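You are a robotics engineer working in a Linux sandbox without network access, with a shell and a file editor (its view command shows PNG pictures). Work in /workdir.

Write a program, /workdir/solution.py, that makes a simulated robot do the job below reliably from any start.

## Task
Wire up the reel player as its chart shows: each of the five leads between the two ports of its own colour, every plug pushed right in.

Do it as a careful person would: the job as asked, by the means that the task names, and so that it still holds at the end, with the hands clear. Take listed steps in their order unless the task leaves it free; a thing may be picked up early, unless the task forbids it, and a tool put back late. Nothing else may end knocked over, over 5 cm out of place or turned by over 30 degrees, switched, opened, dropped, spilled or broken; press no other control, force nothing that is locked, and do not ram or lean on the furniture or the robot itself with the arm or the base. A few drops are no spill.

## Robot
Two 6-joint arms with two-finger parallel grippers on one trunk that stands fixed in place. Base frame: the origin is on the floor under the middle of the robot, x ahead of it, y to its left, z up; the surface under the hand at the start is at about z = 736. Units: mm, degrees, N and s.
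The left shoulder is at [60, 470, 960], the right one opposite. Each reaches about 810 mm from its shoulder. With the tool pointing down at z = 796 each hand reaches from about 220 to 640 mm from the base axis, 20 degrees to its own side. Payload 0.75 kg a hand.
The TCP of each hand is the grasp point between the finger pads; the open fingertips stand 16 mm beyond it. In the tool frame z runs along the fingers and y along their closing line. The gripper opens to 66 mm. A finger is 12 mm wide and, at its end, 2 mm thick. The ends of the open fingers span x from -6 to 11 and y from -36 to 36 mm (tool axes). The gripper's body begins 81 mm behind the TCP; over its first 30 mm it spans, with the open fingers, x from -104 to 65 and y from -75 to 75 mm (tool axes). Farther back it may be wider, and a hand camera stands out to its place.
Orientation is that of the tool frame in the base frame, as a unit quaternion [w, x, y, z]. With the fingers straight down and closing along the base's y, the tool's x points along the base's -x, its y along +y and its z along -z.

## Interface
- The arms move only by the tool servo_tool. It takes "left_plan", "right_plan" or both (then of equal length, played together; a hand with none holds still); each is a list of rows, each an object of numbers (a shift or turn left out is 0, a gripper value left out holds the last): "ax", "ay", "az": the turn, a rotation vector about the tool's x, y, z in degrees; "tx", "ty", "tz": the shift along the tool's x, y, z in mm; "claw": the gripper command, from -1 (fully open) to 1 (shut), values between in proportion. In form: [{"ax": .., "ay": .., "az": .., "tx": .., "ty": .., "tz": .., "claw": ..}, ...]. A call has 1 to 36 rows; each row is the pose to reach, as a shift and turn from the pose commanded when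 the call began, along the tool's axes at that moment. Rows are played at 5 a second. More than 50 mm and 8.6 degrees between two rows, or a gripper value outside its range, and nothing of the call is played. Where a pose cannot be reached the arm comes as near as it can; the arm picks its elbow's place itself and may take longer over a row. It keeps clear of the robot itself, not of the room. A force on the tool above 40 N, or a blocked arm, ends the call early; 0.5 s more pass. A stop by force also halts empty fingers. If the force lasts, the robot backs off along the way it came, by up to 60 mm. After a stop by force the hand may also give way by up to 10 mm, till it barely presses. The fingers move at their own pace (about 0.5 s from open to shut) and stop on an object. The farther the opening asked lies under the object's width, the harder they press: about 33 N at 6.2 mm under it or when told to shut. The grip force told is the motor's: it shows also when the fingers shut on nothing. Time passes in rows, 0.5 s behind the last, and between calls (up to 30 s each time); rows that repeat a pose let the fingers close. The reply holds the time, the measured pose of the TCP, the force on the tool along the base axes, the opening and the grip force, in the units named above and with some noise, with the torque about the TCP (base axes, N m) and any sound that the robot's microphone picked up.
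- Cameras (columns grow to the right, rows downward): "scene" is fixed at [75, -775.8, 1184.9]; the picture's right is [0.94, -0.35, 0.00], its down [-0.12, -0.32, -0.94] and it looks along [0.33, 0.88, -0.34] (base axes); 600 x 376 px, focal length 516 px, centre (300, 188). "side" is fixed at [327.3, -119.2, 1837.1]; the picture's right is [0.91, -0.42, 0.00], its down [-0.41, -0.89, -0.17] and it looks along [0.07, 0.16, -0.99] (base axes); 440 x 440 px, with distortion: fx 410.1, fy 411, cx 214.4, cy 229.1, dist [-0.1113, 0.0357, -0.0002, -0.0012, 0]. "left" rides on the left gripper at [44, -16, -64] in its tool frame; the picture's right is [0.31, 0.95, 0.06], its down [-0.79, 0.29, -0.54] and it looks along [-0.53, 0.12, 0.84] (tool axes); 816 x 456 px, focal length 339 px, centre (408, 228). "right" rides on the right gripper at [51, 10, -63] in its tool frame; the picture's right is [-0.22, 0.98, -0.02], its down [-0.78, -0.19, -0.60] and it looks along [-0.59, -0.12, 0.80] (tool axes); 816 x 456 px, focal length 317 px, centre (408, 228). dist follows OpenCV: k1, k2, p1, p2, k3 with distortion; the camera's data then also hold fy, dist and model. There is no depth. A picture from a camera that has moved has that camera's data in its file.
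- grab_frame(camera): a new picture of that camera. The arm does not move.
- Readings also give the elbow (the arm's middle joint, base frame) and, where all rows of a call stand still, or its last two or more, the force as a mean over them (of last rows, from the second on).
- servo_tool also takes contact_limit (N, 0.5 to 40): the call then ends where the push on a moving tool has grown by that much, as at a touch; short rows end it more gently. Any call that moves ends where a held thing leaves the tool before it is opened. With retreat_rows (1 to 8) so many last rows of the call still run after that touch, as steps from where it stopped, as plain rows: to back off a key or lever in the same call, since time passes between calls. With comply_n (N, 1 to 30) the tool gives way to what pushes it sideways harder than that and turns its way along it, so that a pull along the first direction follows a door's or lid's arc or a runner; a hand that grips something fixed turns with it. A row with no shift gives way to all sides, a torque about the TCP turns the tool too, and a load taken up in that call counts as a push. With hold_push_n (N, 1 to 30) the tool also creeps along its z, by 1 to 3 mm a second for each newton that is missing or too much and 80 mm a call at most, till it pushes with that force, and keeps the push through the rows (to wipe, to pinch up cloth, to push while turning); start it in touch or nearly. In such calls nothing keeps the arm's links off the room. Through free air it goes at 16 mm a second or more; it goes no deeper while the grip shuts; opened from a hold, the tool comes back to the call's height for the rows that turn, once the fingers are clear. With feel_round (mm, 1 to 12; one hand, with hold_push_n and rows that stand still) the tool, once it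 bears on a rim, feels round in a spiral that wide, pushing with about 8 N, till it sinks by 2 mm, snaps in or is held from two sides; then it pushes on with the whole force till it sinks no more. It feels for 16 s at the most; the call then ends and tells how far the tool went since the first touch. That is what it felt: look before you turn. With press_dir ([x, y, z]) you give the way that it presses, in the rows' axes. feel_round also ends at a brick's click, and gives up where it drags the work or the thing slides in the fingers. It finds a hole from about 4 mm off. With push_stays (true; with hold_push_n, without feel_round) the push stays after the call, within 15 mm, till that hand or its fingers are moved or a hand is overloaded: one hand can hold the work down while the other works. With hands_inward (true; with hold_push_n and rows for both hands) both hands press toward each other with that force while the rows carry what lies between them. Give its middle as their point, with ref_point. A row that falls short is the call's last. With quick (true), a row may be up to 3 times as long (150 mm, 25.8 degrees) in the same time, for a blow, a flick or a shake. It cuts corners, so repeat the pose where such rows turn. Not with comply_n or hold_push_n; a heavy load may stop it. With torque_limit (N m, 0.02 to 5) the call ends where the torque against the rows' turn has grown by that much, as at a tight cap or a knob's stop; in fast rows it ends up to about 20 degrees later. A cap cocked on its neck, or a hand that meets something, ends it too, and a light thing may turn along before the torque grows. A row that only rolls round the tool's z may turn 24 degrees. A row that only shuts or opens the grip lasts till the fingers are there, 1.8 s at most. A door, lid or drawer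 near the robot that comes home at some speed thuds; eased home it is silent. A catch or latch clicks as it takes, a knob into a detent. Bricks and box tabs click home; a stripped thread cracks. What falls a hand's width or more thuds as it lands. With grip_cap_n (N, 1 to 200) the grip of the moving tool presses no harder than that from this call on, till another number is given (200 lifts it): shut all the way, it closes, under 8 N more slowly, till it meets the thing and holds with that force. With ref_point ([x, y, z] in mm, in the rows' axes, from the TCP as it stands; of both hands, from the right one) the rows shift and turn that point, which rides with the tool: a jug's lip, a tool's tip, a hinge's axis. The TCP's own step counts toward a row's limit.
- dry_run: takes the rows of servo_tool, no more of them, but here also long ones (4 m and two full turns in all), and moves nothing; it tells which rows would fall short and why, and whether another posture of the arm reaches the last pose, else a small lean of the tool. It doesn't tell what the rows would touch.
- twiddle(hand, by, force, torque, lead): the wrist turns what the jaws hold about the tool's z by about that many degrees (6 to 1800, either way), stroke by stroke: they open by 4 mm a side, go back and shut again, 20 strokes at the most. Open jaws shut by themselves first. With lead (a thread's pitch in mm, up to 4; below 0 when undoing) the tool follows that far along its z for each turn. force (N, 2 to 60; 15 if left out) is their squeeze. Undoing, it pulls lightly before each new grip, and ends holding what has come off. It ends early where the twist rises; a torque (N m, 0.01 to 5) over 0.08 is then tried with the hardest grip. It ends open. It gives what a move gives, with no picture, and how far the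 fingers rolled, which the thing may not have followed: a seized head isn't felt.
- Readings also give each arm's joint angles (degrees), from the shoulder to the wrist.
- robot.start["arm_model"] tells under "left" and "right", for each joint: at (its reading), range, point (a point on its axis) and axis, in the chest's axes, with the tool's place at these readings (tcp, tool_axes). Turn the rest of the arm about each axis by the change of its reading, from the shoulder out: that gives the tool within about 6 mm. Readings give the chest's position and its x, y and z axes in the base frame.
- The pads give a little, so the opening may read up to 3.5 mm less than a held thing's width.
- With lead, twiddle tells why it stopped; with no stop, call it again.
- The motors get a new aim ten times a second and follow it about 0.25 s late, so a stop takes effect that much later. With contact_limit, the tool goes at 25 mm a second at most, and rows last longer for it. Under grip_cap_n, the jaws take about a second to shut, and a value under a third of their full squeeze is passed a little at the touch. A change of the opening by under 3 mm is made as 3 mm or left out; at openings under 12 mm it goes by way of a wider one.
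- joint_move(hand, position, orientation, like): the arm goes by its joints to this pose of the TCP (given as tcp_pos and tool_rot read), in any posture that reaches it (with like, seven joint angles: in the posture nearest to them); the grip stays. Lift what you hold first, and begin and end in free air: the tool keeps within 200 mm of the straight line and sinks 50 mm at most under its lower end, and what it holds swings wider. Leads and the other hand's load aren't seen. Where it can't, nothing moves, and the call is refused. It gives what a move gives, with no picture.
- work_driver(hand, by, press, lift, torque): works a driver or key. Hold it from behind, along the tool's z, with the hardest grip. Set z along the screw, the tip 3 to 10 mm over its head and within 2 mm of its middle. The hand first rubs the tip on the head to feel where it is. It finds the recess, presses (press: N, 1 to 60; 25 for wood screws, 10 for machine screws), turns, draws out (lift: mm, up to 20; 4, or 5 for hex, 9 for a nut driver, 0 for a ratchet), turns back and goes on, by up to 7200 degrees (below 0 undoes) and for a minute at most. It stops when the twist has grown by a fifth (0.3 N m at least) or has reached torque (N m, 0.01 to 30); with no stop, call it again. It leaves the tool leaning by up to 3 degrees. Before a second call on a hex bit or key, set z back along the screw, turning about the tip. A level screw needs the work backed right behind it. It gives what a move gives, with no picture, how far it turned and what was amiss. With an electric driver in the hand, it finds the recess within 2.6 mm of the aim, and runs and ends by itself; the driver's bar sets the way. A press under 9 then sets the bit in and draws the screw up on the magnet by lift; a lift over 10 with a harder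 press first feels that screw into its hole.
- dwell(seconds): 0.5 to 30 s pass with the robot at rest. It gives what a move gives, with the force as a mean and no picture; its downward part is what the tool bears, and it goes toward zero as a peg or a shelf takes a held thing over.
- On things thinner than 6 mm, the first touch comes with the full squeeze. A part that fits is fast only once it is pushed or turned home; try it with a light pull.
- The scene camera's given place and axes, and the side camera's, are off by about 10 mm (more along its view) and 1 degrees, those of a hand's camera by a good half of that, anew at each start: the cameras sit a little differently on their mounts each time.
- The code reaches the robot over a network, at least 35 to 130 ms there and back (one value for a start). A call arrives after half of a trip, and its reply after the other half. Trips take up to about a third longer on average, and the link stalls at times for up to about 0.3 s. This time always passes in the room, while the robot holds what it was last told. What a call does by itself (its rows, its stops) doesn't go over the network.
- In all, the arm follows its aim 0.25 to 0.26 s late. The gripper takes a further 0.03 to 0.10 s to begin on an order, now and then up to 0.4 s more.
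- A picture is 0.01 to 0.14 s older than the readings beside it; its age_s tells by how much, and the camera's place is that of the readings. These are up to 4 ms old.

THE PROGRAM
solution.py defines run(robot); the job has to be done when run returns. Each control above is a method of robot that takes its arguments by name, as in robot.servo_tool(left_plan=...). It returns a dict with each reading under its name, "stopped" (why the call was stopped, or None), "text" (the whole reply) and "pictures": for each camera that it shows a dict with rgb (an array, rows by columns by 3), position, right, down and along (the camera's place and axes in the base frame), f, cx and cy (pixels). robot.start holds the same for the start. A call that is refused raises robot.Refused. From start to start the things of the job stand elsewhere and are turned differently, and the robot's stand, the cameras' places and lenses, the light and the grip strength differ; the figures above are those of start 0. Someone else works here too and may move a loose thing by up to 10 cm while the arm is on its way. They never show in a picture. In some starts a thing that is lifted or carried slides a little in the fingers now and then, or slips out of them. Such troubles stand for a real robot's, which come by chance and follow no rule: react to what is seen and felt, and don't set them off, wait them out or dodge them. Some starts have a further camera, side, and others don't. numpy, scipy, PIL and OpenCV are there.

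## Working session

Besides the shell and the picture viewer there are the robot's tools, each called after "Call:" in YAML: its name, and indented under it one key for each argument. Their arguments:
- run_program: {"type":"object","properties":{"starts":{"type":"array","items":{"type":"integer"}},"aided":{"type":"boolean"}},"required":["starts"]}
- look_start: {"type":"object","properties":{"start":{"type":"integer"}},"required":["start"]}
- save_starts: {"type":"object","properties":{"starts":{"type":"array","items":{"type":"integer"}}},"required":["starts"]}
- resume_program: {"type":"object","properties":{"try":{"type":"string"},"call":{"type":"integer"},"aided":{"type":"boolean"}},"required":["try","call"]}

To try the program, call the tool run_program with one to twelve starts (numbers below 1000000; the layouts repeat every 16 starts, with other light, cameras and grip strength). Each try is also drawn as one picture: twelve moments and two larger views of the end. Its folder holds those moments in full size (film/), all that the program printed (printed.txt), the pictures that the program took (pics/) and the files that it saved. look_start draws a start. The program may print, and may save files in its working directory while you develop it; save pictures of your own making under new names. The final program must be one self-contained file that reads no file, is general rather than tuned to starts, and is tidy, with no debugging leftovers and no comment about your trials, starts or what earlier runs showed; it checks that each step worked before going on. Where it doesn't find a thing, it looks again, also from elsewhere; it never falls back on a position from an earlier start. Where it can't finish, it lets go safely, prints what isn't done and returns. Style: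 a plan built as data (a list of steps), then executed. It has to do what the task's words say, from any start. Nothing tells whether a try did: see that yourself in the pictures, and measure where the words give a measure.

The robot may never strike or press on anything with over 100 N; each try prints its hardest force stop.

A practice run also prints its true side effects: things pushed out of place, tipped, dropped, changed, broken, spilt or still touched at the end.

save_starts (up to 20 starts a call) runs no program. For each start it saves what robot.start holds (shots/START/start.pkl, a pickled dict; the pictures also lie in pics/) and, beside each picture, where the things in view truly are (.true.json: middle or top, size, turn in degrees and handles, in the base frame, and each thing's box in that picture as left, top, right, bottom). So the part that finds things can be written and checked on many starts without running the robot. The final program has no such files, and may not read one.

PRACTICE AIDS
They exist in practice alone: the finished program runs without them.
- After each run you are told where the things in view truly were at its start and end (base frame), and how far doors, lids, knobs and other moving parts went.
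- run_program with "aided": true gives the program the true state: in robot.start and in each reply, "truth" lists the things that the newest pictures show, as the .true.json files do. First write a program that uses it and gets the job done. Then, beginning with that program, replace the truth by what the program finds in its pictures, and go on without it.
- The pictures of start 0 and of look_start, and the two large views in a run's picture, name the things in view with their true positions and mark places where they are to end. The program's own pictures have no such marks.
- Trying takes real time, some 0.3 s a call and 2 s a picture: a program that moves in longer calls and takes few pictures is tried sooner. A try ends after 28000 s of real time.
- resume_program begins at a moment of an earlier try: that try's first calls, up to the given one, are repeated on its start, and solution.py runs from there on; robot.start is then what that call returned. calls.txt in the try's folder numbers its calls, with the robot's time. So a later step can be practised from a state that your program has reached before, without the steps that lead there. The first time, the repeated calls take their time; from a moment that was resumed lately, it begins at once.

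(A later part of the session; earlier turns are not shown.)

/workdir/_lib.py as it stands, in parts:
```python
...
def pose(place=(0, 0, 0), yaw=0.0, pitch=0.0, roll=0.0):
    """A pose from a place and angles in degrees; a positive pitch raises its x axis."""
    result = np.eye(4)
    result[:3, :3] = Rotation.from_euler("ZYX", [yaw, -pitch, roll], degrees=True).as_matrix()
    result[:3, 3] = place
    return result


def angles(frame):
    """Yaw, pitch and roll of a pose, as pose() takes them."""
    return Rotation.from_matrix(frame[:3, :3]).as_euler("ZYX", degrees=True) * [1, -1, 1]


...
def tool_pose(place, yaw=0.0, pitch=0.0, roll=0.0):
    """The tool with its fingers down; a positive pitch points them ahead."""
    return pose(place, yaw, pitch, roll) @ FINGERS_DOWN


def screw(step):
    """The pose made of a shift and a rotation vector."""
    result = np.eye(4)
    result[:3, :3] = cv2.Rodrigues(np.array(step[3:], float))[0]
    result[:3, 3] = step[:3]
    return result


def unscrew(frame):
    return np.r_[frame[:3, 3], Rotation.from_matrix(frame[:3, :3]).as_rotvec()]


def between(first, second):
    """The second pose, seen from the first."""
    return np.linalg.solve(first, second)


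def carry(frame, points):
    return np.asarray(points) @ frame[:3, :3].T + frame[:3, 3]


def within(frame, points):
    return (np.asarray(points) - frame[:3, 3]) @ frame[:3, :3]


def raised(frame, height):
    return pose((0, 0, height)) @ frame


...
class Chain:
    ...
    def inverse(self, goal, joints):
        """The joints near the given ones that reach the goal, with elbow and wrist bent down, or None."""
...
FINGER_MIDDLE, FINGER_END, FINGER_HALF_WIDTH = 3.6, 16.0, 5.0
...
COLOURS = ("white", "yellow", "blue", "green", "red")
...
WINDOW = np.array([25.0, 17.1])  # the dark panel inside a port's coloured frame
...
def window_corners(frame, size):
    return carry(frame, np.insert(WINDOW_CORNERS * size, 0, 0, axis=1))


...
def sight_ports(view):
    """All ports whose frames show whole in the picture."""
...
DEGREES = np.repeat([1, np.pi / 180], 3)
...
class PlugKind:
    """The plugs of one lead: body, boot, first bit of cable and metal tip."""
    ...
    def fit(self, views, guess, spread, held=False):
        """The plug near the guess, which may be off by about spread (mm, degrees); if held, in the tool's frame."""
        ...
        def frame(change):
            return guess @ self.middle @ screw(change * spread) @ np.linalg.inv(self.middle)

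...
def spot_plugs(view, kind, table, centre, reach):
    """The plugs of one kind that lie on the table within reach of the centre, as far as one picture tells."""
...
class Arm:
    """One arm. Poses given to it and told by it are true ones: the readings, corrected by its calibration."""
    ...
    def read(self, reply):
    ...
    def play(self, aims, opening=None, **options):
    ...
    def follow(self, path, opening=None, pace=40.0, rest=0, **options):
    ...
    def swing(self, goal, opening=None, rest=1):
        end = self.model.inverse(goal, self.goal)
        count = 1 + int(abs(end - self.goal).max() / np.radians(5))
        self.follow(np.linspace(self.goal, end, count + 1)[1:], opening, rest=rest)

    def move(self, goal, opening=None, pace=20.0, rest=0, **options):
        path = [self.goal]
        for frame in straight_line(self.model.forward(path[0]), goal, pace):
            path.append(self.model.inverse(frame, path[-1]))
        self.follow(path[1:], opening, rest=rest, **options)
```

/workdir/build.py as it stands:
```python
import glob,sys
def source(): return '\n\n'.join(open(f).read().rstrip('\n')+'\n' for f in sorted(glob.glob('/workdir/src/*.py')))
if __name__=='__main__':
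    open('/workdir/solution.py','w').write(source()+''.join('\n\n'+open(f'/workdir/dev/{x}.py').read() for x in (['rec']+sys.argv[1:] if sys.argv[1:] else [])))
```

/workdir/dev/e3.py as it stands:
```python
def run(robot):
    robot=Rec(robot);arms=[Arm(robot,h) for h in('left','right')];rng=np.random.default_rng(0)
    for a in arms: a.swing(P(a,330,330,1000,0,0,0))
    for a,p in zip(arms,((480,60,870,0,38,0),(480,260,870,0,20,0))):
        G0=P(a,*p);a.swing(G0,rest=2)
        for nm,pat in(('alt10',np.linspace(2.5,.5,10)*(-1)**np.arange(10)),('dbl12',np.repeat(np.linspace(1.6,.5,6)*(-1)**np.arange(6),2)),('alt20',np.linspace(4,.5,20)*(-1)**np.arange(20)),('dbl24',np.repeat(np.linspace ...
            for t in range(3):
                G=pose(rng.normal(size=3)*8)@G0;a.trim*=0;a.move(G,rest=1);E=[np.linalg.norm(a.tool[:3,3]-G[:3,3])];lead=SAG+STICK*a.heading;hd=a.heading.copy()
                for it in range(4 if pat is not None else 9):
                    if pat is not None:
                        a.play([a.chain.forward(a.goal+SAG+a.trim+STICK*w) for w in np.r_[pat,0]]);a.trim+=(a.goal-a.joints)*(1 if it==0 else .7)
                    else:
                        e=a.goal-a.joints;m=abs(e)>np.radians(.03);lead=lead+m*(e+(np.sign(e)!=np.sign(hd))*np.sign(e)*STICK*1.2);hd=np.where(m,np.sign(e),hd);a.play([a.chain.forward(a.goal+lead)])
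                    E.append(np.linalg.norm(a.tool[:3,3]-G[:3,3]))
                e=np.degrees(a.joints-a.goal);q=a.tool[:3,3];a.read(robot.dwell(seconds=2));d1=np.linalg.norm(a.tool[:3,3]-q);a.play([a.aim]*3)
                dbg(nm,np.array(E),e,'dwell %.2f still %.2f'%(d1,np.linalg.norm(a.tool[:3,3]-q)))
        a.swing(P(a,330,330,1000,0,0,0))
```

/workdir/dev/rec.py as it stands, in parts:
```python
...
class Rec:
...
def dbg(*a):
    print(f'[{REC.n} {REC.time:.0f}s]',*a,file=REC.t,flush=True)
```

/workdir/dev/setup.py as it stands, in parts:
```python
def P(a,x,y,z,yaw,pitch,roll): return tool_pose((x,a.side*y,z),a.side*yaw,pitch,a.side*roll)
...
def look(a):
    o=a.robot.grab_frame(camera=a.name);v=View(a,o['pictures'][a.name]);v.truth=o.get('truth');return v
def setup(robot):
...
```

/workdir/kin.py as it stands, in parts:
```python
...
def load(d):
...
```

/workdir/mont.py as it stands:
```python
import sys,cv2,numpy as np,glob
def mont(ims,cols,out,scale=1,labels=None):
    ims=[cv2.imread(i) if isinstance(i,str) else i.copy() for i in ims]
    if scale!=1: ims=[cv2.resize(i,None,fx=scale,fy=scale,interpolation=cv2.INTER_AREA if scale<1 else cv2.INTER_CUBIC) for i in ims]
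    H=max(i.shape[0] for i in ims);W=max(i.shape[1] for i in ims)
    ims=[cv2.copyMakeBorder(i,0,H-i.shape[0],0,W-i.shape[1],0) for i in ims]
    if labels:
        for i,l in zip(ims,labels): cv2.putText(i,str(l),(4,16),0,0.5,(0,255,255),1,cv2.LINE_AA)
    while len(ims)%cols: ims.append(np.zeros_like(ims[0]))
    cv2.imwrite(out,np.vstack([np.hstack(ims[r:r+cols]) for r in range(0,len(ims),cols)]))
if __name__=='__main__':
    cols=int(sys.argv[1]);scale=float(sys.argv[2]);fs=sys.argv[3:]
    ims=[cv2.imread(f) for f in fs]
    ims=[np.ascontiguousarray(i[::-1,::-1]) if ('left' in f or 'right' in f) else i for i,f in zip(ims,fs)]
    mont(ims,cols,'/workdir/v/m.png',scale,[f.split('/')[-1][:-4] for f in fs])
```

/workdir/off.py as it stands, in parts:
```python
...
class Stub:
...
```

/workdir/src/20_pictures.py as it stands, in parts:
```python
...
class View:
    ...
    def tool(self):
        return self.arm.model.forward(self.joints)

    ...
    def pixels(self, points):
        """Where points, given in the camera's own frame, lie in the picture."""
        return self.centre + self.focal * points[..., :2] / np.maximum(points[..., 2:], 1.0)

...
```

Call:
run_program:
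  starts: [1]
  aided: true

```text
start 1: the program crashed; ended at 9 s after 5 calls; force stops 0; side effects: none; picture: runs/007_start1/film.png
truly, at the start (base frame, mm): red sound lead middle [301.0, -83.0, 741.0]; red sound plug middle [427.0, -84.0, 744.0], turned -101.0 degrees; red sound plug middle [409.0, -149.0, 744.0], turned -103.0 degrees; blue usb lead middle [316.0, -53.0, 742.0]; blue usb plug middle [401.0, 37.0, 743.0], turned -61.0 degrees; blue usb plug middle [437.0, -25.0, 743.0], turned -60.0 degrees; white sound lead middle [265.0, 198.0, 741.0]; white sound plug middle [385.0, 237.0, 744.0], turned -89.0 degrees; white sound plug middle [387.0, 165.0, 744.0], turned -89.0 degrees; green power lead middle [358.0, -361.0, 741.0]; green power plug middle [439.0, -270.0, 744.0], turned -54.0 degrees; green power plug middle [481.0, -328.0, 744.0], turned -54.0 degrees; yellow video lead middle [324.0, 333.0, 741.0]; yellow video plug middle [444.0, 364.0, 744.0], turned -92.0 degrees; yellow video plug middle [442.0, 292.0, 744.0], turned -92.0 degrees; tiny paintbrush middle [348.0, -439.0, 780.0], turned 97.0 degrees
truly, at the end (base frame, mm): red sound lead middle [301.0, -83.0, 741.0]; red sound plug middle [427.0, -84.0, 744.0], turned -101.0 degrees; red sound plug middle [409.0, -149.0, 744.0], turned -103.0 degrees; blue usb lead middle [316.0, -53.0, 742.0]; blue usb plug middle [401.0, 37.0, 743.0], turned -61.0 degrees; blue usb plug middle [437.0, -25.0, 743.0], turned -60.0 degrees; white sound lead middle [265.0, 198.0, 741.0]; white sound plug middle [385.0, 237.0, 744.0], turned -89.0 degrees; white sound plug middle [387.0, 165.0, 744.0], turned -89.0 degrees; green power lead middle [358.0, -361.0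, 741.0]; green power plug middle [439.0, -270.0, 744.0], turned -54.0 degrees; green power plug middle [481.0, -328.0, 744.0], turned -54.0 degrees; yellow video lead middle [324.0, 333.0, 741.0]; yellow video plug middle [444.0, 364.0, 744.0], turned -92.0 degrees; yellow video plug middle [442.0, 292.0, 744.0], turned -92.0 degrees; tiny paintbrush middle [348.0, -439.0, 780.0], turned 97.0 degrees
Traceback (most recent call last):
  File "solution.py", line 818, in run
    a.play([a.chain.forward(a.goal+SAG+a.trim+STICK*w) for w in np.r_[pat,0]]);a.trim+=(a.goal-a.joints)*(1 if it==0 else .7)
    ~~~~~~^^^^^^^^^^^^^^^^^^^^^^^^^^^^^^^^^^^^^^^^^^^^^^^^^^^^^^^^^^^^^^^^^^^^
  File "solution.py", line 734, in play
    reply = self.robot.servo_tool(**{self.name + "_plan": rows}, **options)
  File "solution.py", line 775, in call
    o=getattr(s._r,name)(**kw);s.n+=1;s.put(name,kw,o);return o
Refused: row 2 steps farther than a row can; nothing moved
```

```bash
cd /workdir && cat runs/007_start1/dbg.txt | cut -d']' -f2-
```

```text
(no output)
```

```bash
cd /workdir && sed -i 's/np.linspace(4,.5,20)/np.linspace(2,.7,20)/; s/np.linspace(2.5,.5,10)/np.linspace(2,.5,10)/' dev/e3.py && python3 build.py setup e3
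```

```text
(no output)
```

Call:
run_program:
  starts: [1]
  aided: true

```text
start 1: the program ran to its end; ended at 591 s after 246 calls; force stops 0; side effects: none; picture: runs/008_start1/film.png
truly, at the start (base frame, mm): red sound lead middle [301.0, -83.0, 741.0]; red sound plug middle [427.0, -84.0, 744.0], turned -101.0 degrees; red sound plug middle [409.0, -149.0, 744.0], turned -103.0 degrees; blue usb lead middle [316.0, -53.0, 742.0]; blue usb plug middle [401.0, 37.0, 743.0], turned -61.0 degrees; blue usb plug middle [437.0, -25.0, 743.0], turned -60.0 degrees; white sound lead middle [265.0, 198.0, 741.0]; white sound plug middle [385.0, 237.0, 744.0], turned -89.0 degrees; white sound plug middle [387.0, 165.0, 744.0], turned -89.0 degrees; green power lead middle [358.0, -361.0, 741.0]; green power plug middle [439.0, -270.0, 744.0], turned -54.0 degrees; green power plug middle [481.0, -328.0, 744.0], turned -54.0 degrees; yellow video lead middle [324.0, 333.0, 741.0]; yellow video plug middle [444.0, 364.0, 744.0], turned -92.0 degrees; yellow video plug middle [442.0, 292.0, 744.0], turned -92.0 degrees; tiny paintbrush middle [348.0, -439.0, 780.0], turned 97.0 degrees
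truly, at the end (base frame, mm): red sound lead middle [301.0, -83.0, 741.0]; red sound plug middle [427.0, -84.0, 744.0], turned -101.0 degrees; red sound plug middle [409.0, -149.0, 744.0], turned -103.0 degrees; blue usb lead middle [316.0, -53.0, 742.0]; blue usb plug middle [401.0, 37.0, 743.0], turned -61.0 degrees; blue usb plug middle [437.0, -25.0, 743.0], turned -60.0 degrees; white sound lead middle [265.0, 198.0, 741.0]; white sound plug middle [385.0, 237.0, 744.0], turned -89.0 degrees; white sound plug middle [387.0, 165.0, 744.0], turned -89.0 degrees; green power lead middle [358.0, -361.0, 741.0]; green power plug middle [439.0, -270.0, 744.0], turned -54.0 degrees; green power plug middle [481.0, -328.0, 744.0], turned -54.0 degrees; yellow video lead middle [324.0, 333.0, 741.0]; yellow video plug middle [444.0, 364.0, 744.0], turned -92.0 degrees; yellow video plug middle [442.0, 292.0, 744.0], turned -92.0 degrees; tiny paintbrush middle [348.0, -439.0, 780.0], turned 97.0 degrees
```

```bash
cd /workdir && cat runs/008_start1/dbg.txt | cut -d']' -f2-
```

```text
 alt10 [5.97 2.55 3.48 1.7  0.49] [-0.02 -0.04  0.18 -0.15 -0.17  0.04] dwell 0.00 still 0.00
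 alt10 [1.69 1.66 1.86 1.06 2.1 ] [ 0.01  0.11 -0.    0.21  0.35 -0.08] dwell 0.00 still 0.00
 alt10 [1.95 3.63 0.54 1.75 1.27] [ 0.    0.06  0.1   0.05 -0.24 -0.03] dwell 0.57 still 0.57
 dbl12 [4.75 1.17 3.2  1.62 3.11] [ 0.06  0.48 -0.26 -0.22 -0.14  0.3 ] dwell 0.42 still 0.42
 dbl12 [3.78 0.83 1.5  1.24 1.46] [ 0.08 -0.15  0.02 -0.03  0.24 -0.02] dwell 0.00 still 0.00
 dbl12 [1.78 1.59 2.34 0.83 3.29] [ 0.01  0.19  0.21 -0.41  0.24  0.29] dwell 0.00 still 0.00
 alt20 [3.58 4.28 3.18 0.82 4.14] [-0.2  -0.24 -0.21  0.06  0.25 -0.2 ] dwell 0.22 still 0.22
 alt20 [1.2  1.69 4.62 3.65 2.31] [-0.15  0.03 -0.47  0.37  0.26 -0.57] dwell 0.00 still 0.00
 alt20 [3.06 2.75 2.44 2.11 1.71] [-0.12  0.05  0.05  0.31  0.02 -0.29] dwell 0.14 still 0.14
 dbl24 [4.16 2.65 1.6  5.66 1.08] [ 0.01 -0.13  0.14 -0.13  0.13  0.16] dwell 0.33 still 0.33
 dbl24 [2.59 2.53 2.6  2.45 3.2 ] [-0.09  0.34 -0.11  0.21  0.04 -0.53] dwell 0.00 still 0.00
 dbl24 [1.9  1.56 1.85 1.98 3.6 ] [ 0.07  0.53 -0.38  0.04 -0.16  0.14] dwell 0.00 still 0.00
 push [1.68 1.66 1.81 2.12 1.57 2.3  1.53 1.41 2.64 1.34] [-0.2  -0.11  0.23 -0.04 -0.5   0.15] dwell 0.00 still 0.00
 push [0.68 1.85 5.23 4.26 0.96 2.5  2.43 3.12 2.42 1.96] [-0.02  0.02 -0.37  0.36  0.07 -0.7 ] dwell 0.49 still 0.49
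 push [2.51 1.83 1.54 2.79 0.63 1.05 1.31 0.91 1.56 0.51] [-0.01 -0.01 -0.13  0.18  0.11 -0.2 ] dwell 0.14 still 0.14
 alt10 [2.76 1.53 0.67 1.15 0.5 ] [ 0.03 -0.1   0.1  -0.02 -0.03 -0.06] dwell 0.00 still 0.00
 alt10 [1.39 1.65 2.52 1.13 1.51] [ 0.03 -0.   -0.05 -0.38 -0.24  0.3 ] dwell 0.10 still 0.10
 alt10 [1.87 2.03 1.61 1.55 2.47] [ 0.09  0.09  0.19  0.13  0.01 -0.32] dwell 0.00 still 0.00
 dbl12 [0.48 1.7  2.97 1.56 0.45] [-0.03  0.12 -0.19  0.04  0.32  0.25] dwell 0.00 still 0.00
 dbl12 [2.03 1.54 2.78 2.91 1.23] [-0.   -0.19  0.09 -0.12  0.12 -0.06] dwell 0.20 still 0.20
 dbl12 [1.9  0.98 1.59 1.84 0.81] [ 0.15  0.08 -0.03 -0.24  0.03  0.31] dwell 0.00 still 0.00
 alt20 [3.55 2.22 1.93 1.85 0.98] [ 0.1  -0.13  0.03 -0.29  0.09  0.28] dwell 0.10 still 0.10
 alt20 [2.27 1.97 1.67 1.31 1.25] [-0.15 -0.03 -0.12  0.34 -0.07 -0.49] dwell 0.00 still 0.00
 alt20 [0.58 2.9  2.39 1.52 1.28] [-0.08  0.19 -0.18  0.12 -0.13 -0.14] dwell 0.10 still 0.10
 dbl24 [0.93 1.6  1.52 3.43 0.69] [-0.04  0.02 -0.07 -0.11  0.07 -0.1 ] dwell 0.00 still 0.00
 dbl24 [2.32 0.93 0.71 1.39 1.42] [ 0.07  0.27 -0.19 -0.17 -0.04 -0.04] dwell 0.00 still 0.00
 dbl24 [1.2  0.76 2.66 3.01 1.77] [ 0.2  -0.   -0.14 -0.14  0.04  0.04] dwell 0.00 still 0.00
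 push [1.17 0.49 1.76 1.   2.57 2.47 0.43 1.23 1.41 2.47] [ 0.07  0.09  0.22 -0.36  0.11  0.45] dwell 0.00 still 0.00
 push [1.84 1.74 1.19 0.61 1.43 2.65 2.46 0.82 1.52 1.93] [ 0.02  0.26  0.01 -0.13 -0.28  0.17] dwell 1.51 still 1.51
 push [1.13 0.92 0.76 1.89 1.51 1.45 0.66 0.65 1.59 1.35] [-0.   -0.09 -0.08  0.02 -0.01  0.09] dwell 1.04 still 1.04
```

```bash
cd /workdir && cat > c10.py <<'EOF'
from off import *
L=load('runs/008_start1');r=Stub(L[0][2]);A={h:Arm(r,h) for h in('left','right')};D={h:[] for h in A}
for name,kw,o in L[1:]:
    if name!='servo_tool': continue
    h='left' if 'left_plan' in kw else 'right';a=A[h];rows=kw[h+'_plan'];w=rows[-1];a.aim=a.aim@screw(np.array([w[k] for k in('tx','ty','tz','ax','ay','az')])*DEGREES);a.read(o)
    q=a.chain.inverse(a.aim,a.joints);T=a.tool
    D[h].append(np.r_[len(rows),o['time_s'],np.degrees(a.joints-q),T[:3,3]-a.aim[:3,3],np.degrees(unscrew(between(a.aim,T))[3:]),np.degrees(q),np.degrees(a.joints)])
for h in A:
    X=np.array(D[h]);Y=X[X[:,0]>20];print(h,Y[:,2:14].mean(0),'\n',Y[:,2:14].std(0),'\n ac',np.array([np.corrcoef(Y[1:,k],Y[:-1,k])[0,1] for k in range(2,14)]));print(np.corrcoef(Y[:,2:8].T))
X=np.array(D['left'])[-13:-1];print(np.c_[X[1:,0],np.diff(X[:,1]),np.diff(X[:,14:20],axis=0),np.diff(X[:,20:26],axis=0)])
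print(L[-5][2]['text'])
EOF
OPENBLAS_NUM_THREADS=1 python3 c10.py
```

```text
left [ 0.02  0.67 -0.25  0.3   0.16 -0.2  -0.71  0.11 -5.85 -0.37  0.5   0.22] 
 [0.07 0.26 0.19 0.15 0.14 0.21 0.65 0.88 2.43 0.19 0.19 0.17] 
 ac [-0.12  0.54 -0.13 -0.22 -0.07 -0.22  0.01 -0.23  0.47  0.32  0.32 -0.09]
[[ 1.   -0.12  0.16 -0.35 -0.38  0.47]
 [-0.12  1.   -0.49  0.43  0.25 -0.3 ]
 [ 0.16 -0.49  1.   -0.48 -0.51  0.43]
 [-0.35  0.43 -0.48  1.    0.39 -0.77]
 [-0.38  0.25 -0.51  0.39  1.   -0.26]
 [ 0.47 -0.3   0.43 -0.77 -0.26  1.  ]]
right [-0.    0.34 -0.06  0.54  0.07 -0.24 -1.05  0.67 -2.79 -0.09  0.53  0.12] 
 [0.11 0.12 0.12 0.17 0.17 0.22 0.67 0.73 1.01 0.13 0.18 0.11] 
 ac [ 0.18  0.17  0.14  0.26  0.17  0.19 -0.13 -0.06  0.11  0.33  0.06 -0.34]
[[ 1.   -0.13 -0.02 -0.71  0.02  0.73]
 [-0.13  1.   -0.34  0.15  0.06 -0.17]
 [-0.02 -0.34  1.    0.06 -0.35 -0.09]
 [-0.71  0.15  0.06  1.   -0.01 -0.86]
 [ 0.02  0.06 -0.35 -0.01  1.    0.18]
 [ 0.73 -0.17 -0.09 -0.86  0.18  1.  ]]
[[ 2.    1.   -0.99 -3.12  6.17 -1.58 -3.23  2.54 -0.96 -1.76  6.09 -1.94 -3.57  2.67]
 [ 1.    0.8  -0.05 -0.17 -0.63  0.42  0.48 -0.43  0.   -0.02 -0.26  0.37  0.47 -0.45]
 [ 1.    0.7  -0.06 -0.16  0.59 -0.55 -0.71  0.62 -0.03 -0.03 -0.    0.03  0.01 -0.06]
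 [ 1.    0.8   0.   -0.12  0.11 -0.28 -0.36  0.38 -0.04 -0.17  0.04 -0.8  -0.75  1.03]
 [ 1.    0.7  -0.    0.88  0.07  0.82  0.76 -0.95  0.04  0.06 -0.15  0.84  0.71 -0.98]
 [ 1.    0.8  -0.   -0.    0.22 -0.62 -0.68  0.63 -0.01 -0.04  0.5  -0.52 -0.66  0.89]
 [ 1.    0.7   0.    0.   -0.76  0.5   0.7  -0.86 -0.05 -0.04 -0.06  0.35  0.28 -0.87]
 [ 1.    0.8   0.24  0.06 -0.21 -0.45  0.06  0.61  0.01  0.02 -0.35  0.1   0.09  0.08]
 [ 1.    0.8  -0.    0.03  0.62 -0.25 -0.    0.23 -0.01  0.02  0.19 -0.71  0.11  0.57]
 [ 1.    0.7   0.03  0.   -0.53  0.76 -0.49 -0.64  0.02  0.01 -0.17  0.65 -0.02 -0.53]
 [ 3.    3.7   0.    0.   -0.    0.    0.   -0.    0.02  0.   -0.01 -0.    0.01  0.01]]
time_s: 584.0
left_tcp_pos: [327.5, 330.0, 1002.5]
left_tool_rot: [0.0, 0.002, 1.0, -0.008]
left_ft_force: [7.1, -4.5, -0.1]
left_wrist_torque: [-0.01, -0.21, -0.03]
left_width: 65.9
left_gripper_force: 0.1
left_joint angles: [27.1, -9.8, 0.0, 112.0, 0.8, 77.4, 26.6]
left_elbow: [66.9, 465.9, 1266.1]
right_tcp_pos: [489.4, -267.3, 883.6]
right_tool_rot: [0.172, -0.001, 0.985, -0.001]
right_ft_force: [-6.9, -3.3, -1.0]
right_wrist_torque: [0.23, -0.11, 0.04]
right_width: 65.9
right_gripper_force: 0.0
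right_joint angles: [29.3, 19.5, 0.0, 100.9, -14.2, 43.2, 38.1]
right_elbow: [195.8, -394.2, 1223.1]
right joints allow a turn about the tool's z of: [130.0, -210.0]
chest position: [-0.2, 0.0, 959.9]
chest axes: [[1.0, 0.0, 0.0], [0.0, 1.0, 0.0], [0.0, 0.0, 1.0]]
```

```bash
cd /workdir
cat > dev/pk.py <<'EOF'
def grip(kind,pitch):
    return tool_pose((-13,0,1.5-kind.height/2+FINGER_HALF_WIDTH*np.sin(np.radians(pitch))),0,pitch)@pose((-FINGER_MIDDLE,0,-FINGER_END))
def ease(a,T):
    q=a.model.inverse(T,a.chain.zero)
    return -99 if q is None else min(np.degrees(q[2])-45,np.degrees(q[4])-22,15)
def six(F): return np.r_[F[:3,3],angles(F)]
def settle(a,G,pt,tol=1.0,n=5,opening=None):
    for i in range(n):
        e=carry(a.tool,pt)-carry(G,pt)
        if np.linalg.norm(e)<tol: break
        d=a.goal-a.joints;big=abs(d)>np.radians(.06);a.trim+=.5*d*(np.sign(d)==np.sign(a.heading));a.heading=np.clip(a.heading+np.sign(d)*big*[1,1,1,0,0,0],-1,1);a.follow([a.goal])
    return i,carry(a.tool,pt)-carry(G,pt)
def survey(arms,kinds,table):
    out={}
    for a in arms:
        for p in((340,300,950,10,0,0),(340,90,950,-10,0,0)):
            a.swing(P(a,*p),66,rest=2);v=look(a)
            for c,K in kinds.items():
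                for m in spot_plugs(v,K,table,v.tool[:3,3]+[50,0,0],220):
                    if m.support>(.7 if c=='white' else .9) and m.visible>.6 and all(np.linalg.norm(m.frame[:3,3]-o[:3,3])>12 for o in out.get(c,[])): out.setdefault(c,[]).append(m.frame)
        a.swing(P(a,330,330,1000,0,0,0),66)
    return out
def level(F): return pose(F[:3,3],angles(F)[0])
def pick(a,K,F,pitch):
    g=grip(K,pitch);W=[];a.trim*=0
    a.swing(raised(F@g,110),66)
    for off in((0,15,45),(0,-15,30)):
        a.move(level(F)@pose(off)@pose((-off[2]*.7,0,0))@g,rest=2);W.append(look(a));m=K.fit(W,F,(3,3,2,8,2,3));F=m.frame;dbg(' fit',six(F),m.support,m.visible)
    op=K.width+16
    a.move(raised(level(F)@g,14),op,pace=8);a.move(raised(level(F)@g,3),op,pace=4);a.trim+=.7*(a.goal-a.joints)
    a.move(level(F)@g,op,pace=4);dbg(' settle',*settle(a,level(F)@g,[3,0,16]))
    W.append(look(a));m=K.fit(W,F,(1,1,1,8,2,2));F=m.frame;dbg(' fit',six(F),m.support)
    a.play([a.aim]*3,0);H=between(a.tool,level(F));dbg(' shut',a.opening,six(g@H));H=np.linalg.inv(g)@pose(six(g@H)[:3]*[1,0,1],0,six(g@H)[4])
    a.move(raised(level(F)@g,50),rest=2);a.trim*=0
    m=K.fit([look(a)],H,(2,.3,2,12 if K.round else 1,4,.5),True);dbg(' held',six(g@m.frame),m.support,m.visible)
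    return m.frame
def sight(a,K,port,H,g):
    W=[];S=[]
    for off in((-K.tip-22,20,30),(-K.tip-22,-20,30),(-K.tip-10,0,24)):
        G=port.frame@pose(off)@np.linalg.inv(H)
        (a.move if W else a.swing)(G,rest=2);W.append(look(a))
        s=[x for x in sight_ports(W[-1]) if np.linalg.norm(x.place-port.frame[:3,3])<15];S+=s
        m=K.fit(W[-1:],H,(2,.3,2,12 if K.round else 1,4,.5),True);dbg(' held',six(g@m.frame),'%.2f'%m.support,[(x.corners-x.view.pixels(within(x.view.camera,window_corners(port.frame,WINDOW)))).mean(0) for x in s])
    H=K.fit(W,H,(2,.3,2,12 if K.round else 1,4,.5),True).frame
    if K.round: H=H@pose(roll=-six(g@H)[5])
    return H
def extra(o): return [l for l in o['text'].split('\n') if not l.startswith(('left_','right_','chest','time_s','left joints','right joints'))]
EOF
cat > dev/e4.py <<'EOF'
def run(robot):
    robot=Rec(robot);arms,ports,V=setup(robot);k=np.linalg.norm(ports[2].frame[:3,3]-ports[6].frame[:3,3])/176;table=ports[4].frame[2,3]-38.5*k
    kinds={c:PlugKind(c,k) for c in COLOURS};L=survey(arms,kinds,table);dbg(k,{c:[six(f)[[0,1,3]] for f in L[c]] for c in L})
    for c,pi,side in(('yellow',1,1),('green',8,-1),('red',9,-1),('blue',7,-1),('white',2,-1)):
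        K=kinds[c];port=ports[pi];F=max(L[c],key=lambda f:side*f[1,3])
        a,pitch=max(itertools.product(arms,range(15,51,5)),key=lambda x:min(ease(x[0],f@grip(K,x[1])) for f in(F,port.frame))-abs(x[1]-25)/5);g=grip(K,pitch);dbg(c,a.name,pitch,'tip',K.tip)
        H=pick(a,K,F,pitch);H=sight(a,K,port,H,g);Hi=np.linalg.inv(H);tip=carry(H,[K.tip,0,0])
        def at(d): return port.frame@pose((d-K.tip,0,0))@Hi
        def rep(t): dbg(' ',t,within(port.frame,carry(a.tool,tip)),angles(between(port.frame,a.tool@H)),a.force@port.frame[:3,:3],extra(a.reply))
        a.move(at(-14),pace=8);a.move(at(-8),pace=3);a.trim+=.7*(a.goal-a.joints);a.move(at(-4),pace=3);a.trim+=.5*(a.goal-a.joints);rep(-4)
        try:
            for d in(-1,2,6,10,14,18,22,26):
                a.move(at(d),pace=2);rep(d)
                if 'click' in a.reply['text'] or d-within(port.frame,carry(a.tool,tip))[0]>11: break
        except Setback as e: rep(e)
        v=look(a);m=K.fit([v],H,(2,.3,2,12 if K.round else 1,4,.5),True);dbg(' held',six(g@m.frame),m.support)
        a.goal=a.joints.copy();a.heading*=0;a.trim*=0;a.follow([a.goal]);a.play([a.aim]*3,K.width+14);look(a)
        a.move(port.frame@pose((-15,0,30))@Hi,rest=2);look(a);a.move(port.frame@pose((-40,0,110))@Hi);a.swing(P(a,330,330,1000,0,0,0),66)
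EOF
python3 build.py setup pk e4
```

```text
(no output)
```

Call:
run_program:
  starts: [1]
  aided: true

```text
start 1: the program crashed; ended at 275 s after 226 calls; force stops 1, the hardest at 40 N; side effects: none; picture: runs/009_start1/film.png
truly, at the start (base frame, mm): red sound lead middle [301.0, -83.0, 741.0]; red sound plug middle [427.0, -84.0, 744.0], turned -101.0 degrees; red sound plug middle [409.0, -149.0, 744.0], turned -103.0 degrees; blue usb lead middle [316.0, -53.0, 742.0]; blue usb plug middle [401.0, 37.0, 743.0], turned -61.0 degrees; blue usb plug middle [437.0, -25.0, 743.0], turned -60.0 degrees; white sound lead middle [265.0, 198.0, 741.0]; white sound plug middle [385.0, 237.0, 744.0], turned -89.0 degrees; white sound plug middle [387.0, 165.0, 744.0], turned -89.0 degrees; green power lead middle [358.0, -361.0, 741.0]; green power plug middle [439.0, -270.0, 744.0], turned -54.0 degrees; green power plug middle [481.0, -328.0, 744.0], turned -54.0 degrees; yellow video lead middle [324.0, 333.0, 741.0]; yellow video plug middle [444.0, 364.0, 744.0], turned -92.0 degrees; yellow video plug middle [442.0, 292.0, 744.0], turned -92.0 degrees; tiny paintbrush middle [348.0, -439.0, 780.0], turned 97.0 degrees
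truly, at the end (base frame, mm): red sound lead middle [412.0, -231.0, 755.0]; red sound plug middle [498.0, -105.0, 747.0], turned -51.0 degrees; red sound plug middle [544.0, -294.0, 778.0], turned -84.0 degrees; blue usb lead middle [377.0, -111.0, 751.0]; blue usb plug middle [402.0, 33.0, 743.0], turned -32.0 degrees; blue usb plug middle [524.0, -115.0, 779.0], turned -83.0 degrees; white sound lead middle [265.0, 198.0, 741.0]; white sound plug middle [385.0, 237.0, 744.0], turned -89.0 degrees; white sound plug middle [387.0, 165.0, 744.0], turned -89.0 degrees; green power lead middle [404.0, -196.0, 748.0]; green power plug middle [477.0, -258.0, 745.0], turned -140.0 degrees; green power plug middle [530.0, -203.0, 777.0], turned -85.0 degrees; yellow video lead middle [337.0, 283.0, 742.0]; yellow video plug middle [455.0, 257.0, 745.0], turned -112.0 degrees; yellow video plug middle [441.0, 290.0, 744.0], turned -75.0 degrees; tiny paintbrush middle [348.0, -439.0, 780.0], turned 97.0 degrees
Traceback (most recent call last):
  File "solution.py", line 863, in run
    H=pick(a,K,F,pitch);H=sight(a,K,port,H,g);Hi=np.linalg.inv(H);tip=carry(H,[K.tip,0,0])
  File "solution.py", line 833, in pick
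    a.swing(raised(F@g,110),66)
    ~~~~~~~^^^^^^^^^^^^^^^^^^^^
  File "solution.py", line 752, in swing
    count = 1 + int(abs(end - self.goal).max() / np.radians(5))
                        ~~~~^~~~~~~~~~~
TypeError: unsupported operand type(s) for -: 'NoneType' and 'float'
```

```bash
cd /workdir && cat runs/009_start1/dbg.txt | sed 's/  */ /g' | cut -c1-260
```

```text
[58 85s] [0.25 0.24 0.2 0.18 0.16 0.18 0.18 0.15 0.16 0.12]
[68 106s] 1.031968582391489 {'white': [array([400.93, 232.43, 0.64]), array([401.79, 159.78, 0.77]), array([ 448.49, -266.69, 30.78]), array([ 491.63, -326.38, 27.06]), array([438.95, -91.2 , -11.71])], 'yellow': [array([460.98, 285.74, -3.29]), array([466.27,
[68 106s] yellow left 50 tip 8.978126666805954
[71 114s] fit [462.35 357.87 748.81 -2.82 -0.72 0.19] 0.9409818401947297 1.0
[73 116s] fit [463.19 357.76 748.43 -3.02 -0.17 0.2 ] 0.8775667892005462 1.0
[81 123s] settle 4 [ 0.17 -2. 1.43]
[82 123s] fit [461.59 357.54 749.19 -3.33 -0.73 0.02] 0.6547274936736096
[83 124s] shut 19.9 [-1.63 0.83 -0.61 -0.46 -0.16 0.44]
[85 126s] held [-2.13 -0.32 -0.39 -0.17 -0.37 -0.06] 0.8661033636195604 0.8303571428571429
[87 129s] held [-1.06 -0.18 -0.71 -0.45 -1.01 0.25] 0.91 [array([-0.24, 0.22])]
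[89 131s] held [-1.02 -0.05 -0.69 -0.22 -1.01 -0.22] 0.77 []
[91 132s] held [-1.53 -0.15 -0.78 -0.07 -0.85 0.48] 0.84 []
[94 136s] -4 [-4.36 -0.75 -0.26] [-0.3 -0.21 -0.37] [-4.57 5.03 4.3 ] []
[95 137s] -1 [-1.11 -1.42 0.39] [ 0.01 -0.13 0.06] [-5.91 6.59 5.3 ] []
[96 138s] 2 [-0.96 -1.46 0.12] [ 0.11 -0.29 0. ] [-13.37 8.32 9.8 ] []
[97 139s] 6 [-0.75 -1.84 -0.65] [ 0.04 -0.43 0.15] [-20.14 12.59 12.5 ] []
[98 140s] 10 [-0.63 -2.2 -2.8 ] [ 0.08 -0.78 0.26] [-21.71 13.87 14. ] []
[99 141s] 14 [-0.35 -2.33 -5.2 ] [-0.18 -1.02 0.51] [-25.02 15.74 12.2 ] []
[100 141s] held [-1.33 0.25 2.83 0.77 9.35 -0.37] 0.893798448041099
[107 151s] green right 15 tip 9.081323525045104
[110 157s] fit [ 491.39 -323.98 745.51 34.95 0.33 23. ] 0.8784365443876119 1.0
[112 158s] fit [ 490.23 -324.01 746.17 35.49 -0.34 40.25] 0.8915547485273848 1.0
[120 165s] settle 4 [-0.4 1.38 -1.13]
[121 165s] fit [ 490.35 -323.91 745.89 35.5 0.61 39.7 ] 0.8437245636704426
[122 167s] shut 11.1 [ 0.77 -2. 1.18 -0.3 0.12 -0.29]
[124 168s] held [ 1.5 -0.22 0.81 0.25 1.96 -5.11] 0.8972376652561178 0.84375
[126 172s] held [ 1.48 -0.14 0.89 0.47 2.54 -3.64] 0.83 []
[128 173s] held [ 1.4 -0.16 0.89 0.39 2.41 -3.63] 0.86 []
[130 175s] held [ 1.21 -0.11 1.01 0.35 2.1 -3.6 ] 0.83 []
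[133 178s] -4 [-3.93 -0.09 -0.02] [ 0.1 -0.44 0.05] [-11.69 -4.74 1.5 ] []
[134 179s] -1 [-2. 0.3 -0.33] [-0.23 -0.2 0.18] [-10.43 -4.28 2.8 ] []
[135 180s] 2 [0.53 0.22 0.03] [-0.23 -0.08 0.18] [-12.17 -5.4 1.8 ] []
[136 182s] 6 [ 2.24 0.08 -0.47] [-0.16 -0.45 -0.04] [-14.66 -6.13 3.5 ] []
[137 183s] 10 [ 4.31 0.4 -0.58] [-0.41 -0.79 -0.11] [-20.14 -8.34 8. ] []
[138 184s] 14 [ 5.39 0.6 -3.2 ] [-0.67 -1.5 -0.28] [-24.89 -9.42 8.6 ] []
[139 185s] 18 [ 5.71 0.23 -4.58] [-0.82 -2.08 -0.47] [-29.38 -10.94 9.1 ] []
[140 185s] held [ 0.27 -0.32 3.34 -0.71 9.47 0.34] 0.7346262546676877
[147 192s] red right 15 tip 13.415591571089358
[150 197s] fit [ 420.44 -157.04 744.39 -15.05 0.13 0.45] 0.9658203667262447 1.0
[152 198s] fit [ 420.08 -156.79 745. -15.05 0.16 1.08] 0.9607748017020082 1.0
[160 206s] settle 4 [-0.86 1.17 -0.73]
[161 206s] fit [ 419.91 -156.77 745.14 -15.08 0.03 0.34] 0.9448773726553197
[162 207s] shut 10.5 [ 0.27 -2.27 0.06 -0.07 -0.26 -0.41]
[164 209s] held [ 2.12 -0.29 0.4 -0.05 2.12 -0.26] 0.8268007140282667 0.782051282051282
[166 212s] held [ 2.09 -0.28 0.56 -0.07 2.54 -0.91] 0.83 []
[168 214s] held [ 2.16 -0.27 0.49 0.02 2.68 -1.59] 0.84 []
[170 215s] held [ 2.08 -0.25 0.71 -0.01 2.81 -0.74] 0.80 []
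[173 219s] -4 [-5.4 -0.01 -0.11] [ 0.04 -0.21 0.45] [-10.84 -1.62 2.2 ] []
[174 220s] -1 [-1.97 -0.21 -0.18] [ 0. -0.22 0.21] [-10.24 -3.4 1.9 ] []
[175 221s] 2 [ 0.85 0.66 -0.46] [-0. -0.22 0.21] [-9.79 -3.04 1.3 ] []
[176 222s] 6 [ 3.86 0.1 -1.45] [-0.14 -0.46 0.12] [-12.66 -2.62 2.7 ] []
[177 223s] 10 [ 7.43 0.08 -1.52] [-0.27 -0.69 0.03] [-14.23 -3.16 3.2 ] []
[178 224s] 14 [ 9.13 0.06 -1.79] [-0.31 -1.16 -0.18] [-20.18 -4.21 7. ] []
[179 226s] 18 [10.77 0.12 -3.62] [-0.33 -1.52 -0.28] [-22.19 -5.09 7.7 ] []
[180 227s] 22 [11.18 0.1 -4.71] [-0.35 -2.21 -0.36] [-29.45 -6.1 9.9 ] []
[181 228s] 26 [11.61 -0.17 -5.83] [-0.39 -2.8 -0.56] [-33.08 -7.11 12.9 ] []
[182 228s] held [ 1.02 -0.26 3.23 -0.15 11.1 3.52] 0.7949151582839888
[189 235s] blue right 20 tip 8.978126666805954
[192 240s] fit [448.65 -20.98 745.57 45.22 0.31 -0.07] 0.9671922763355446 1.0
[194 242s] fit [448.48 -21.01 745.74 45.24 0.31 0.05] 0.9486996466985861 1.0
[198 246s] settle 1 [ 0.03 0.34 -0.36]
[199 246s] fit [448.51 -21.12 745.29 44.99 -0.12 -0.84] 0.7346980723330027
[200 248s] shut 16.0 [-0.46 -0.31 -0.08 -0.2 0.06 0.17]
[202 249s] held [ 0.32 -0.12 0.14 -0.06 0.83 0.06] 0.8639150620946299 0.8275862068965517
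[204 252s] held [-0.42 0.15 0.6 0.09 -0.01 0.17] 0.84 []
[206 254s] held [-0.37 0.12 0.54 0.05 -0.03 0.27] 0.87 []
[208 255s] held [-0.52 0.18 0.63 0.09 -0.02 0.28] 0.87 []
[211 259s] -4 [-4.77 -0.03 0.21] [-0.15 -0.27 0.26] [-10.12 -7.84 1.4 ] []
[212 260s] -1 [-1.61 0.37 -0.76] [-0.09 -0.29 0.02] [-10.53 -6.99 1.9 ] []
[213 261s] 2 [ 0.06 1.13 -0.59] [-0.11 -0.41 -0.09] [-12.47 -7.27 3.4 ] []
[214 262s] 6 [ 2.11 0.84 -0.53] [-0.53 -0.9 -0.34] [-17.02 -9.29 6.7 ] []
[215 264s] 10 [ 3.63 0.82 -0.5 ] [-0.47 -0.91 -0.58] [-22.13 -13.65 8. ] []
[216 265s] 14 [ 7.76 0.7 -0.94] [-0.27 -1.05 -0.72] [-22.65 -13.8 9.9 ] ['heard: snap']
[217 266s] 18 [ 8.85 0.52 -1.24] [-0.12 -1.42 -1.08] [-28.86 -16.23 11.3 ] []
[218 267s] stopped in row 3 (right hand): the force on the tool passed its limit at 40 N (the readings are from after the stop); the commanded pose is now the measured one [ 8.73 0.64 -1.39] [-0.09 -1.91 -1.41] [6.98 4.86 3.7 ] ['stops so far: 1, the hardest a
[219 267s] held [-0.76 0.1 1.34 -0.29 1.87 0.68] 0.8846614133094538
[226 275s] white left 25 tip 13.415591571089358
```

```bash
cd /workdir/runs/009_start1/pics && ls *.png | sed -n '36,200p' | tr '\n' ' ' | cut -c1-600; python3 /workdir/mont.py 4 0.5 087_left.png 089_left.png 091_left.png 100_left.png 126_right.png 128_right.png 130_right.png 145_right.png 187_right.png 204_right.png 208_right.png 224_right.png
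```

```text
082_right.png 087_left.png 089_left.png 099_left.png 103_left.png 105_left.png 107_left.png 109_left.png 120_left.png 123_left.png 125_left.png 131_right.png 133_right.png 143_right.png 147_right.png 149_right.png 151_right.png 153_right.png 164_right.png 168_right.png 170_right.png 175_right.png 178_right.png 187_right.png 190_right.png 193_right.png 195_right.png 197_right.png 210_right.png 213_right.png 215_right.png 221_right.png 223_right.png 229_right.png 232_right.png 234_right.png 236_right.png 238_right.png 250_right.png 253_right.png 255_right.png [ WARN:0@0.025] global loadsave.cpp:275 findDecoder imread_('091_left.png'): can't open/read file: check file path/integrity
[ WARN:0@0.025] global loadsave.cpp:275 findDecoder imread_('100_left.png'): can't open/read file: check file path/integrity
[ WARN:0@0.025] global loadsave.cpp:275 findDecoder imread_('126_right.png'): can't open/read file: check file path/integrity
[ WARN:0@0.025] global loadsave.cpp:275 findDecoder imread_('128_right.png'): can't open/read file: check file path/integrity
[ WARN:0@0.025] global loadsave.cpp:275 findDecoder imread_('130_right.png'): can't open/read file: check file path/integrity
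[ WARN:0@0.025] global loadsave.cpp:275 findDecoder imread_('145_right.png'): can't open/read file: check file path/integrity
[ WARN:0@0.033] global loadsave.cpp:275 findDecoder imread_('204_right.png'): can't open/read file: check file path/integrity
[ WARN:0@0.033] global loadsave.cpp:275 findDecoder imread_('208_right.png'): can't open/read file: check file path/integrity
[ WARN:0@0.033] global loadsave.cpp:275 findDecoder imread_('224_right.png'): can't open/read file: check file path/integrity
Traceback (most recent call last):
  File "/workdir/mont.py", line 14, in <module>
    ims=[np.ascontiguousarray(i[::-1,::-1]) if ('left' in f or 'right' in f) else i for i,f in zip(ims,fs)]
                              ~^^^^^^^^^^^
TypeError: 'NoneType' object is not subscriptable
```

View /workdir/v/m.png

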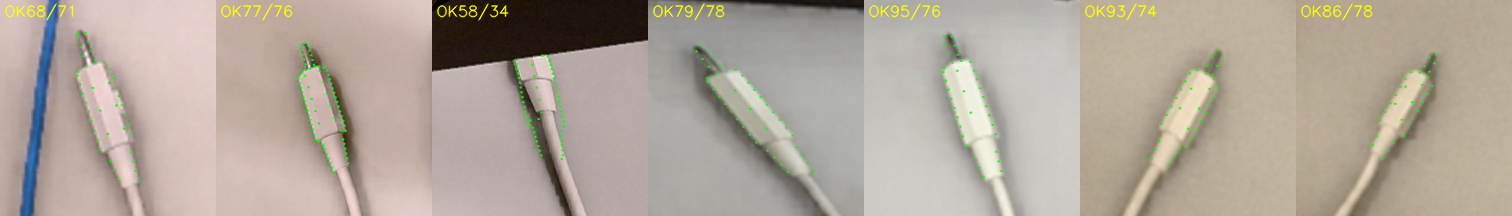

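```bash
cd /workdir && cat > show.py <<'EOF'
"""show.py RUN cols scale n1 n2 ... : pictures by my call numbers (nearest at or before n); negative scale = central crop"""
import sys,cv2,numpy as np
from kin import load
from mont import mont
F={};n=0
for name,kw,o in load('runs/'+sys.argv[1]):
    n+=name not in('note','start')
    if name=='grab_frame': F[n]=o['file']
ims=[];L=[];sc=float(sys.argv[3])
for x in sys.argv[4:]:
    k=max(k for k in F if k<=int(x));i=cv2.imread(F[k]);hand='left' in F[k] or 'right' in F[k]
    if hand: i=i[::-1,::-1]
    if hand and sc<0: i=i[:400,208:608]
    ims.append(np.ascontiguousarray((255*(i/255)**.8).astype('u1')));L.append(k)
mont(ims,int(sys.argv[2]),'v/m.png',abs(sc),L)
EOF
python3 show.py 009_start1 4 .5 87 89 91 100 126 128 130 145 187 204 208 224
```

```text
(no output)
```

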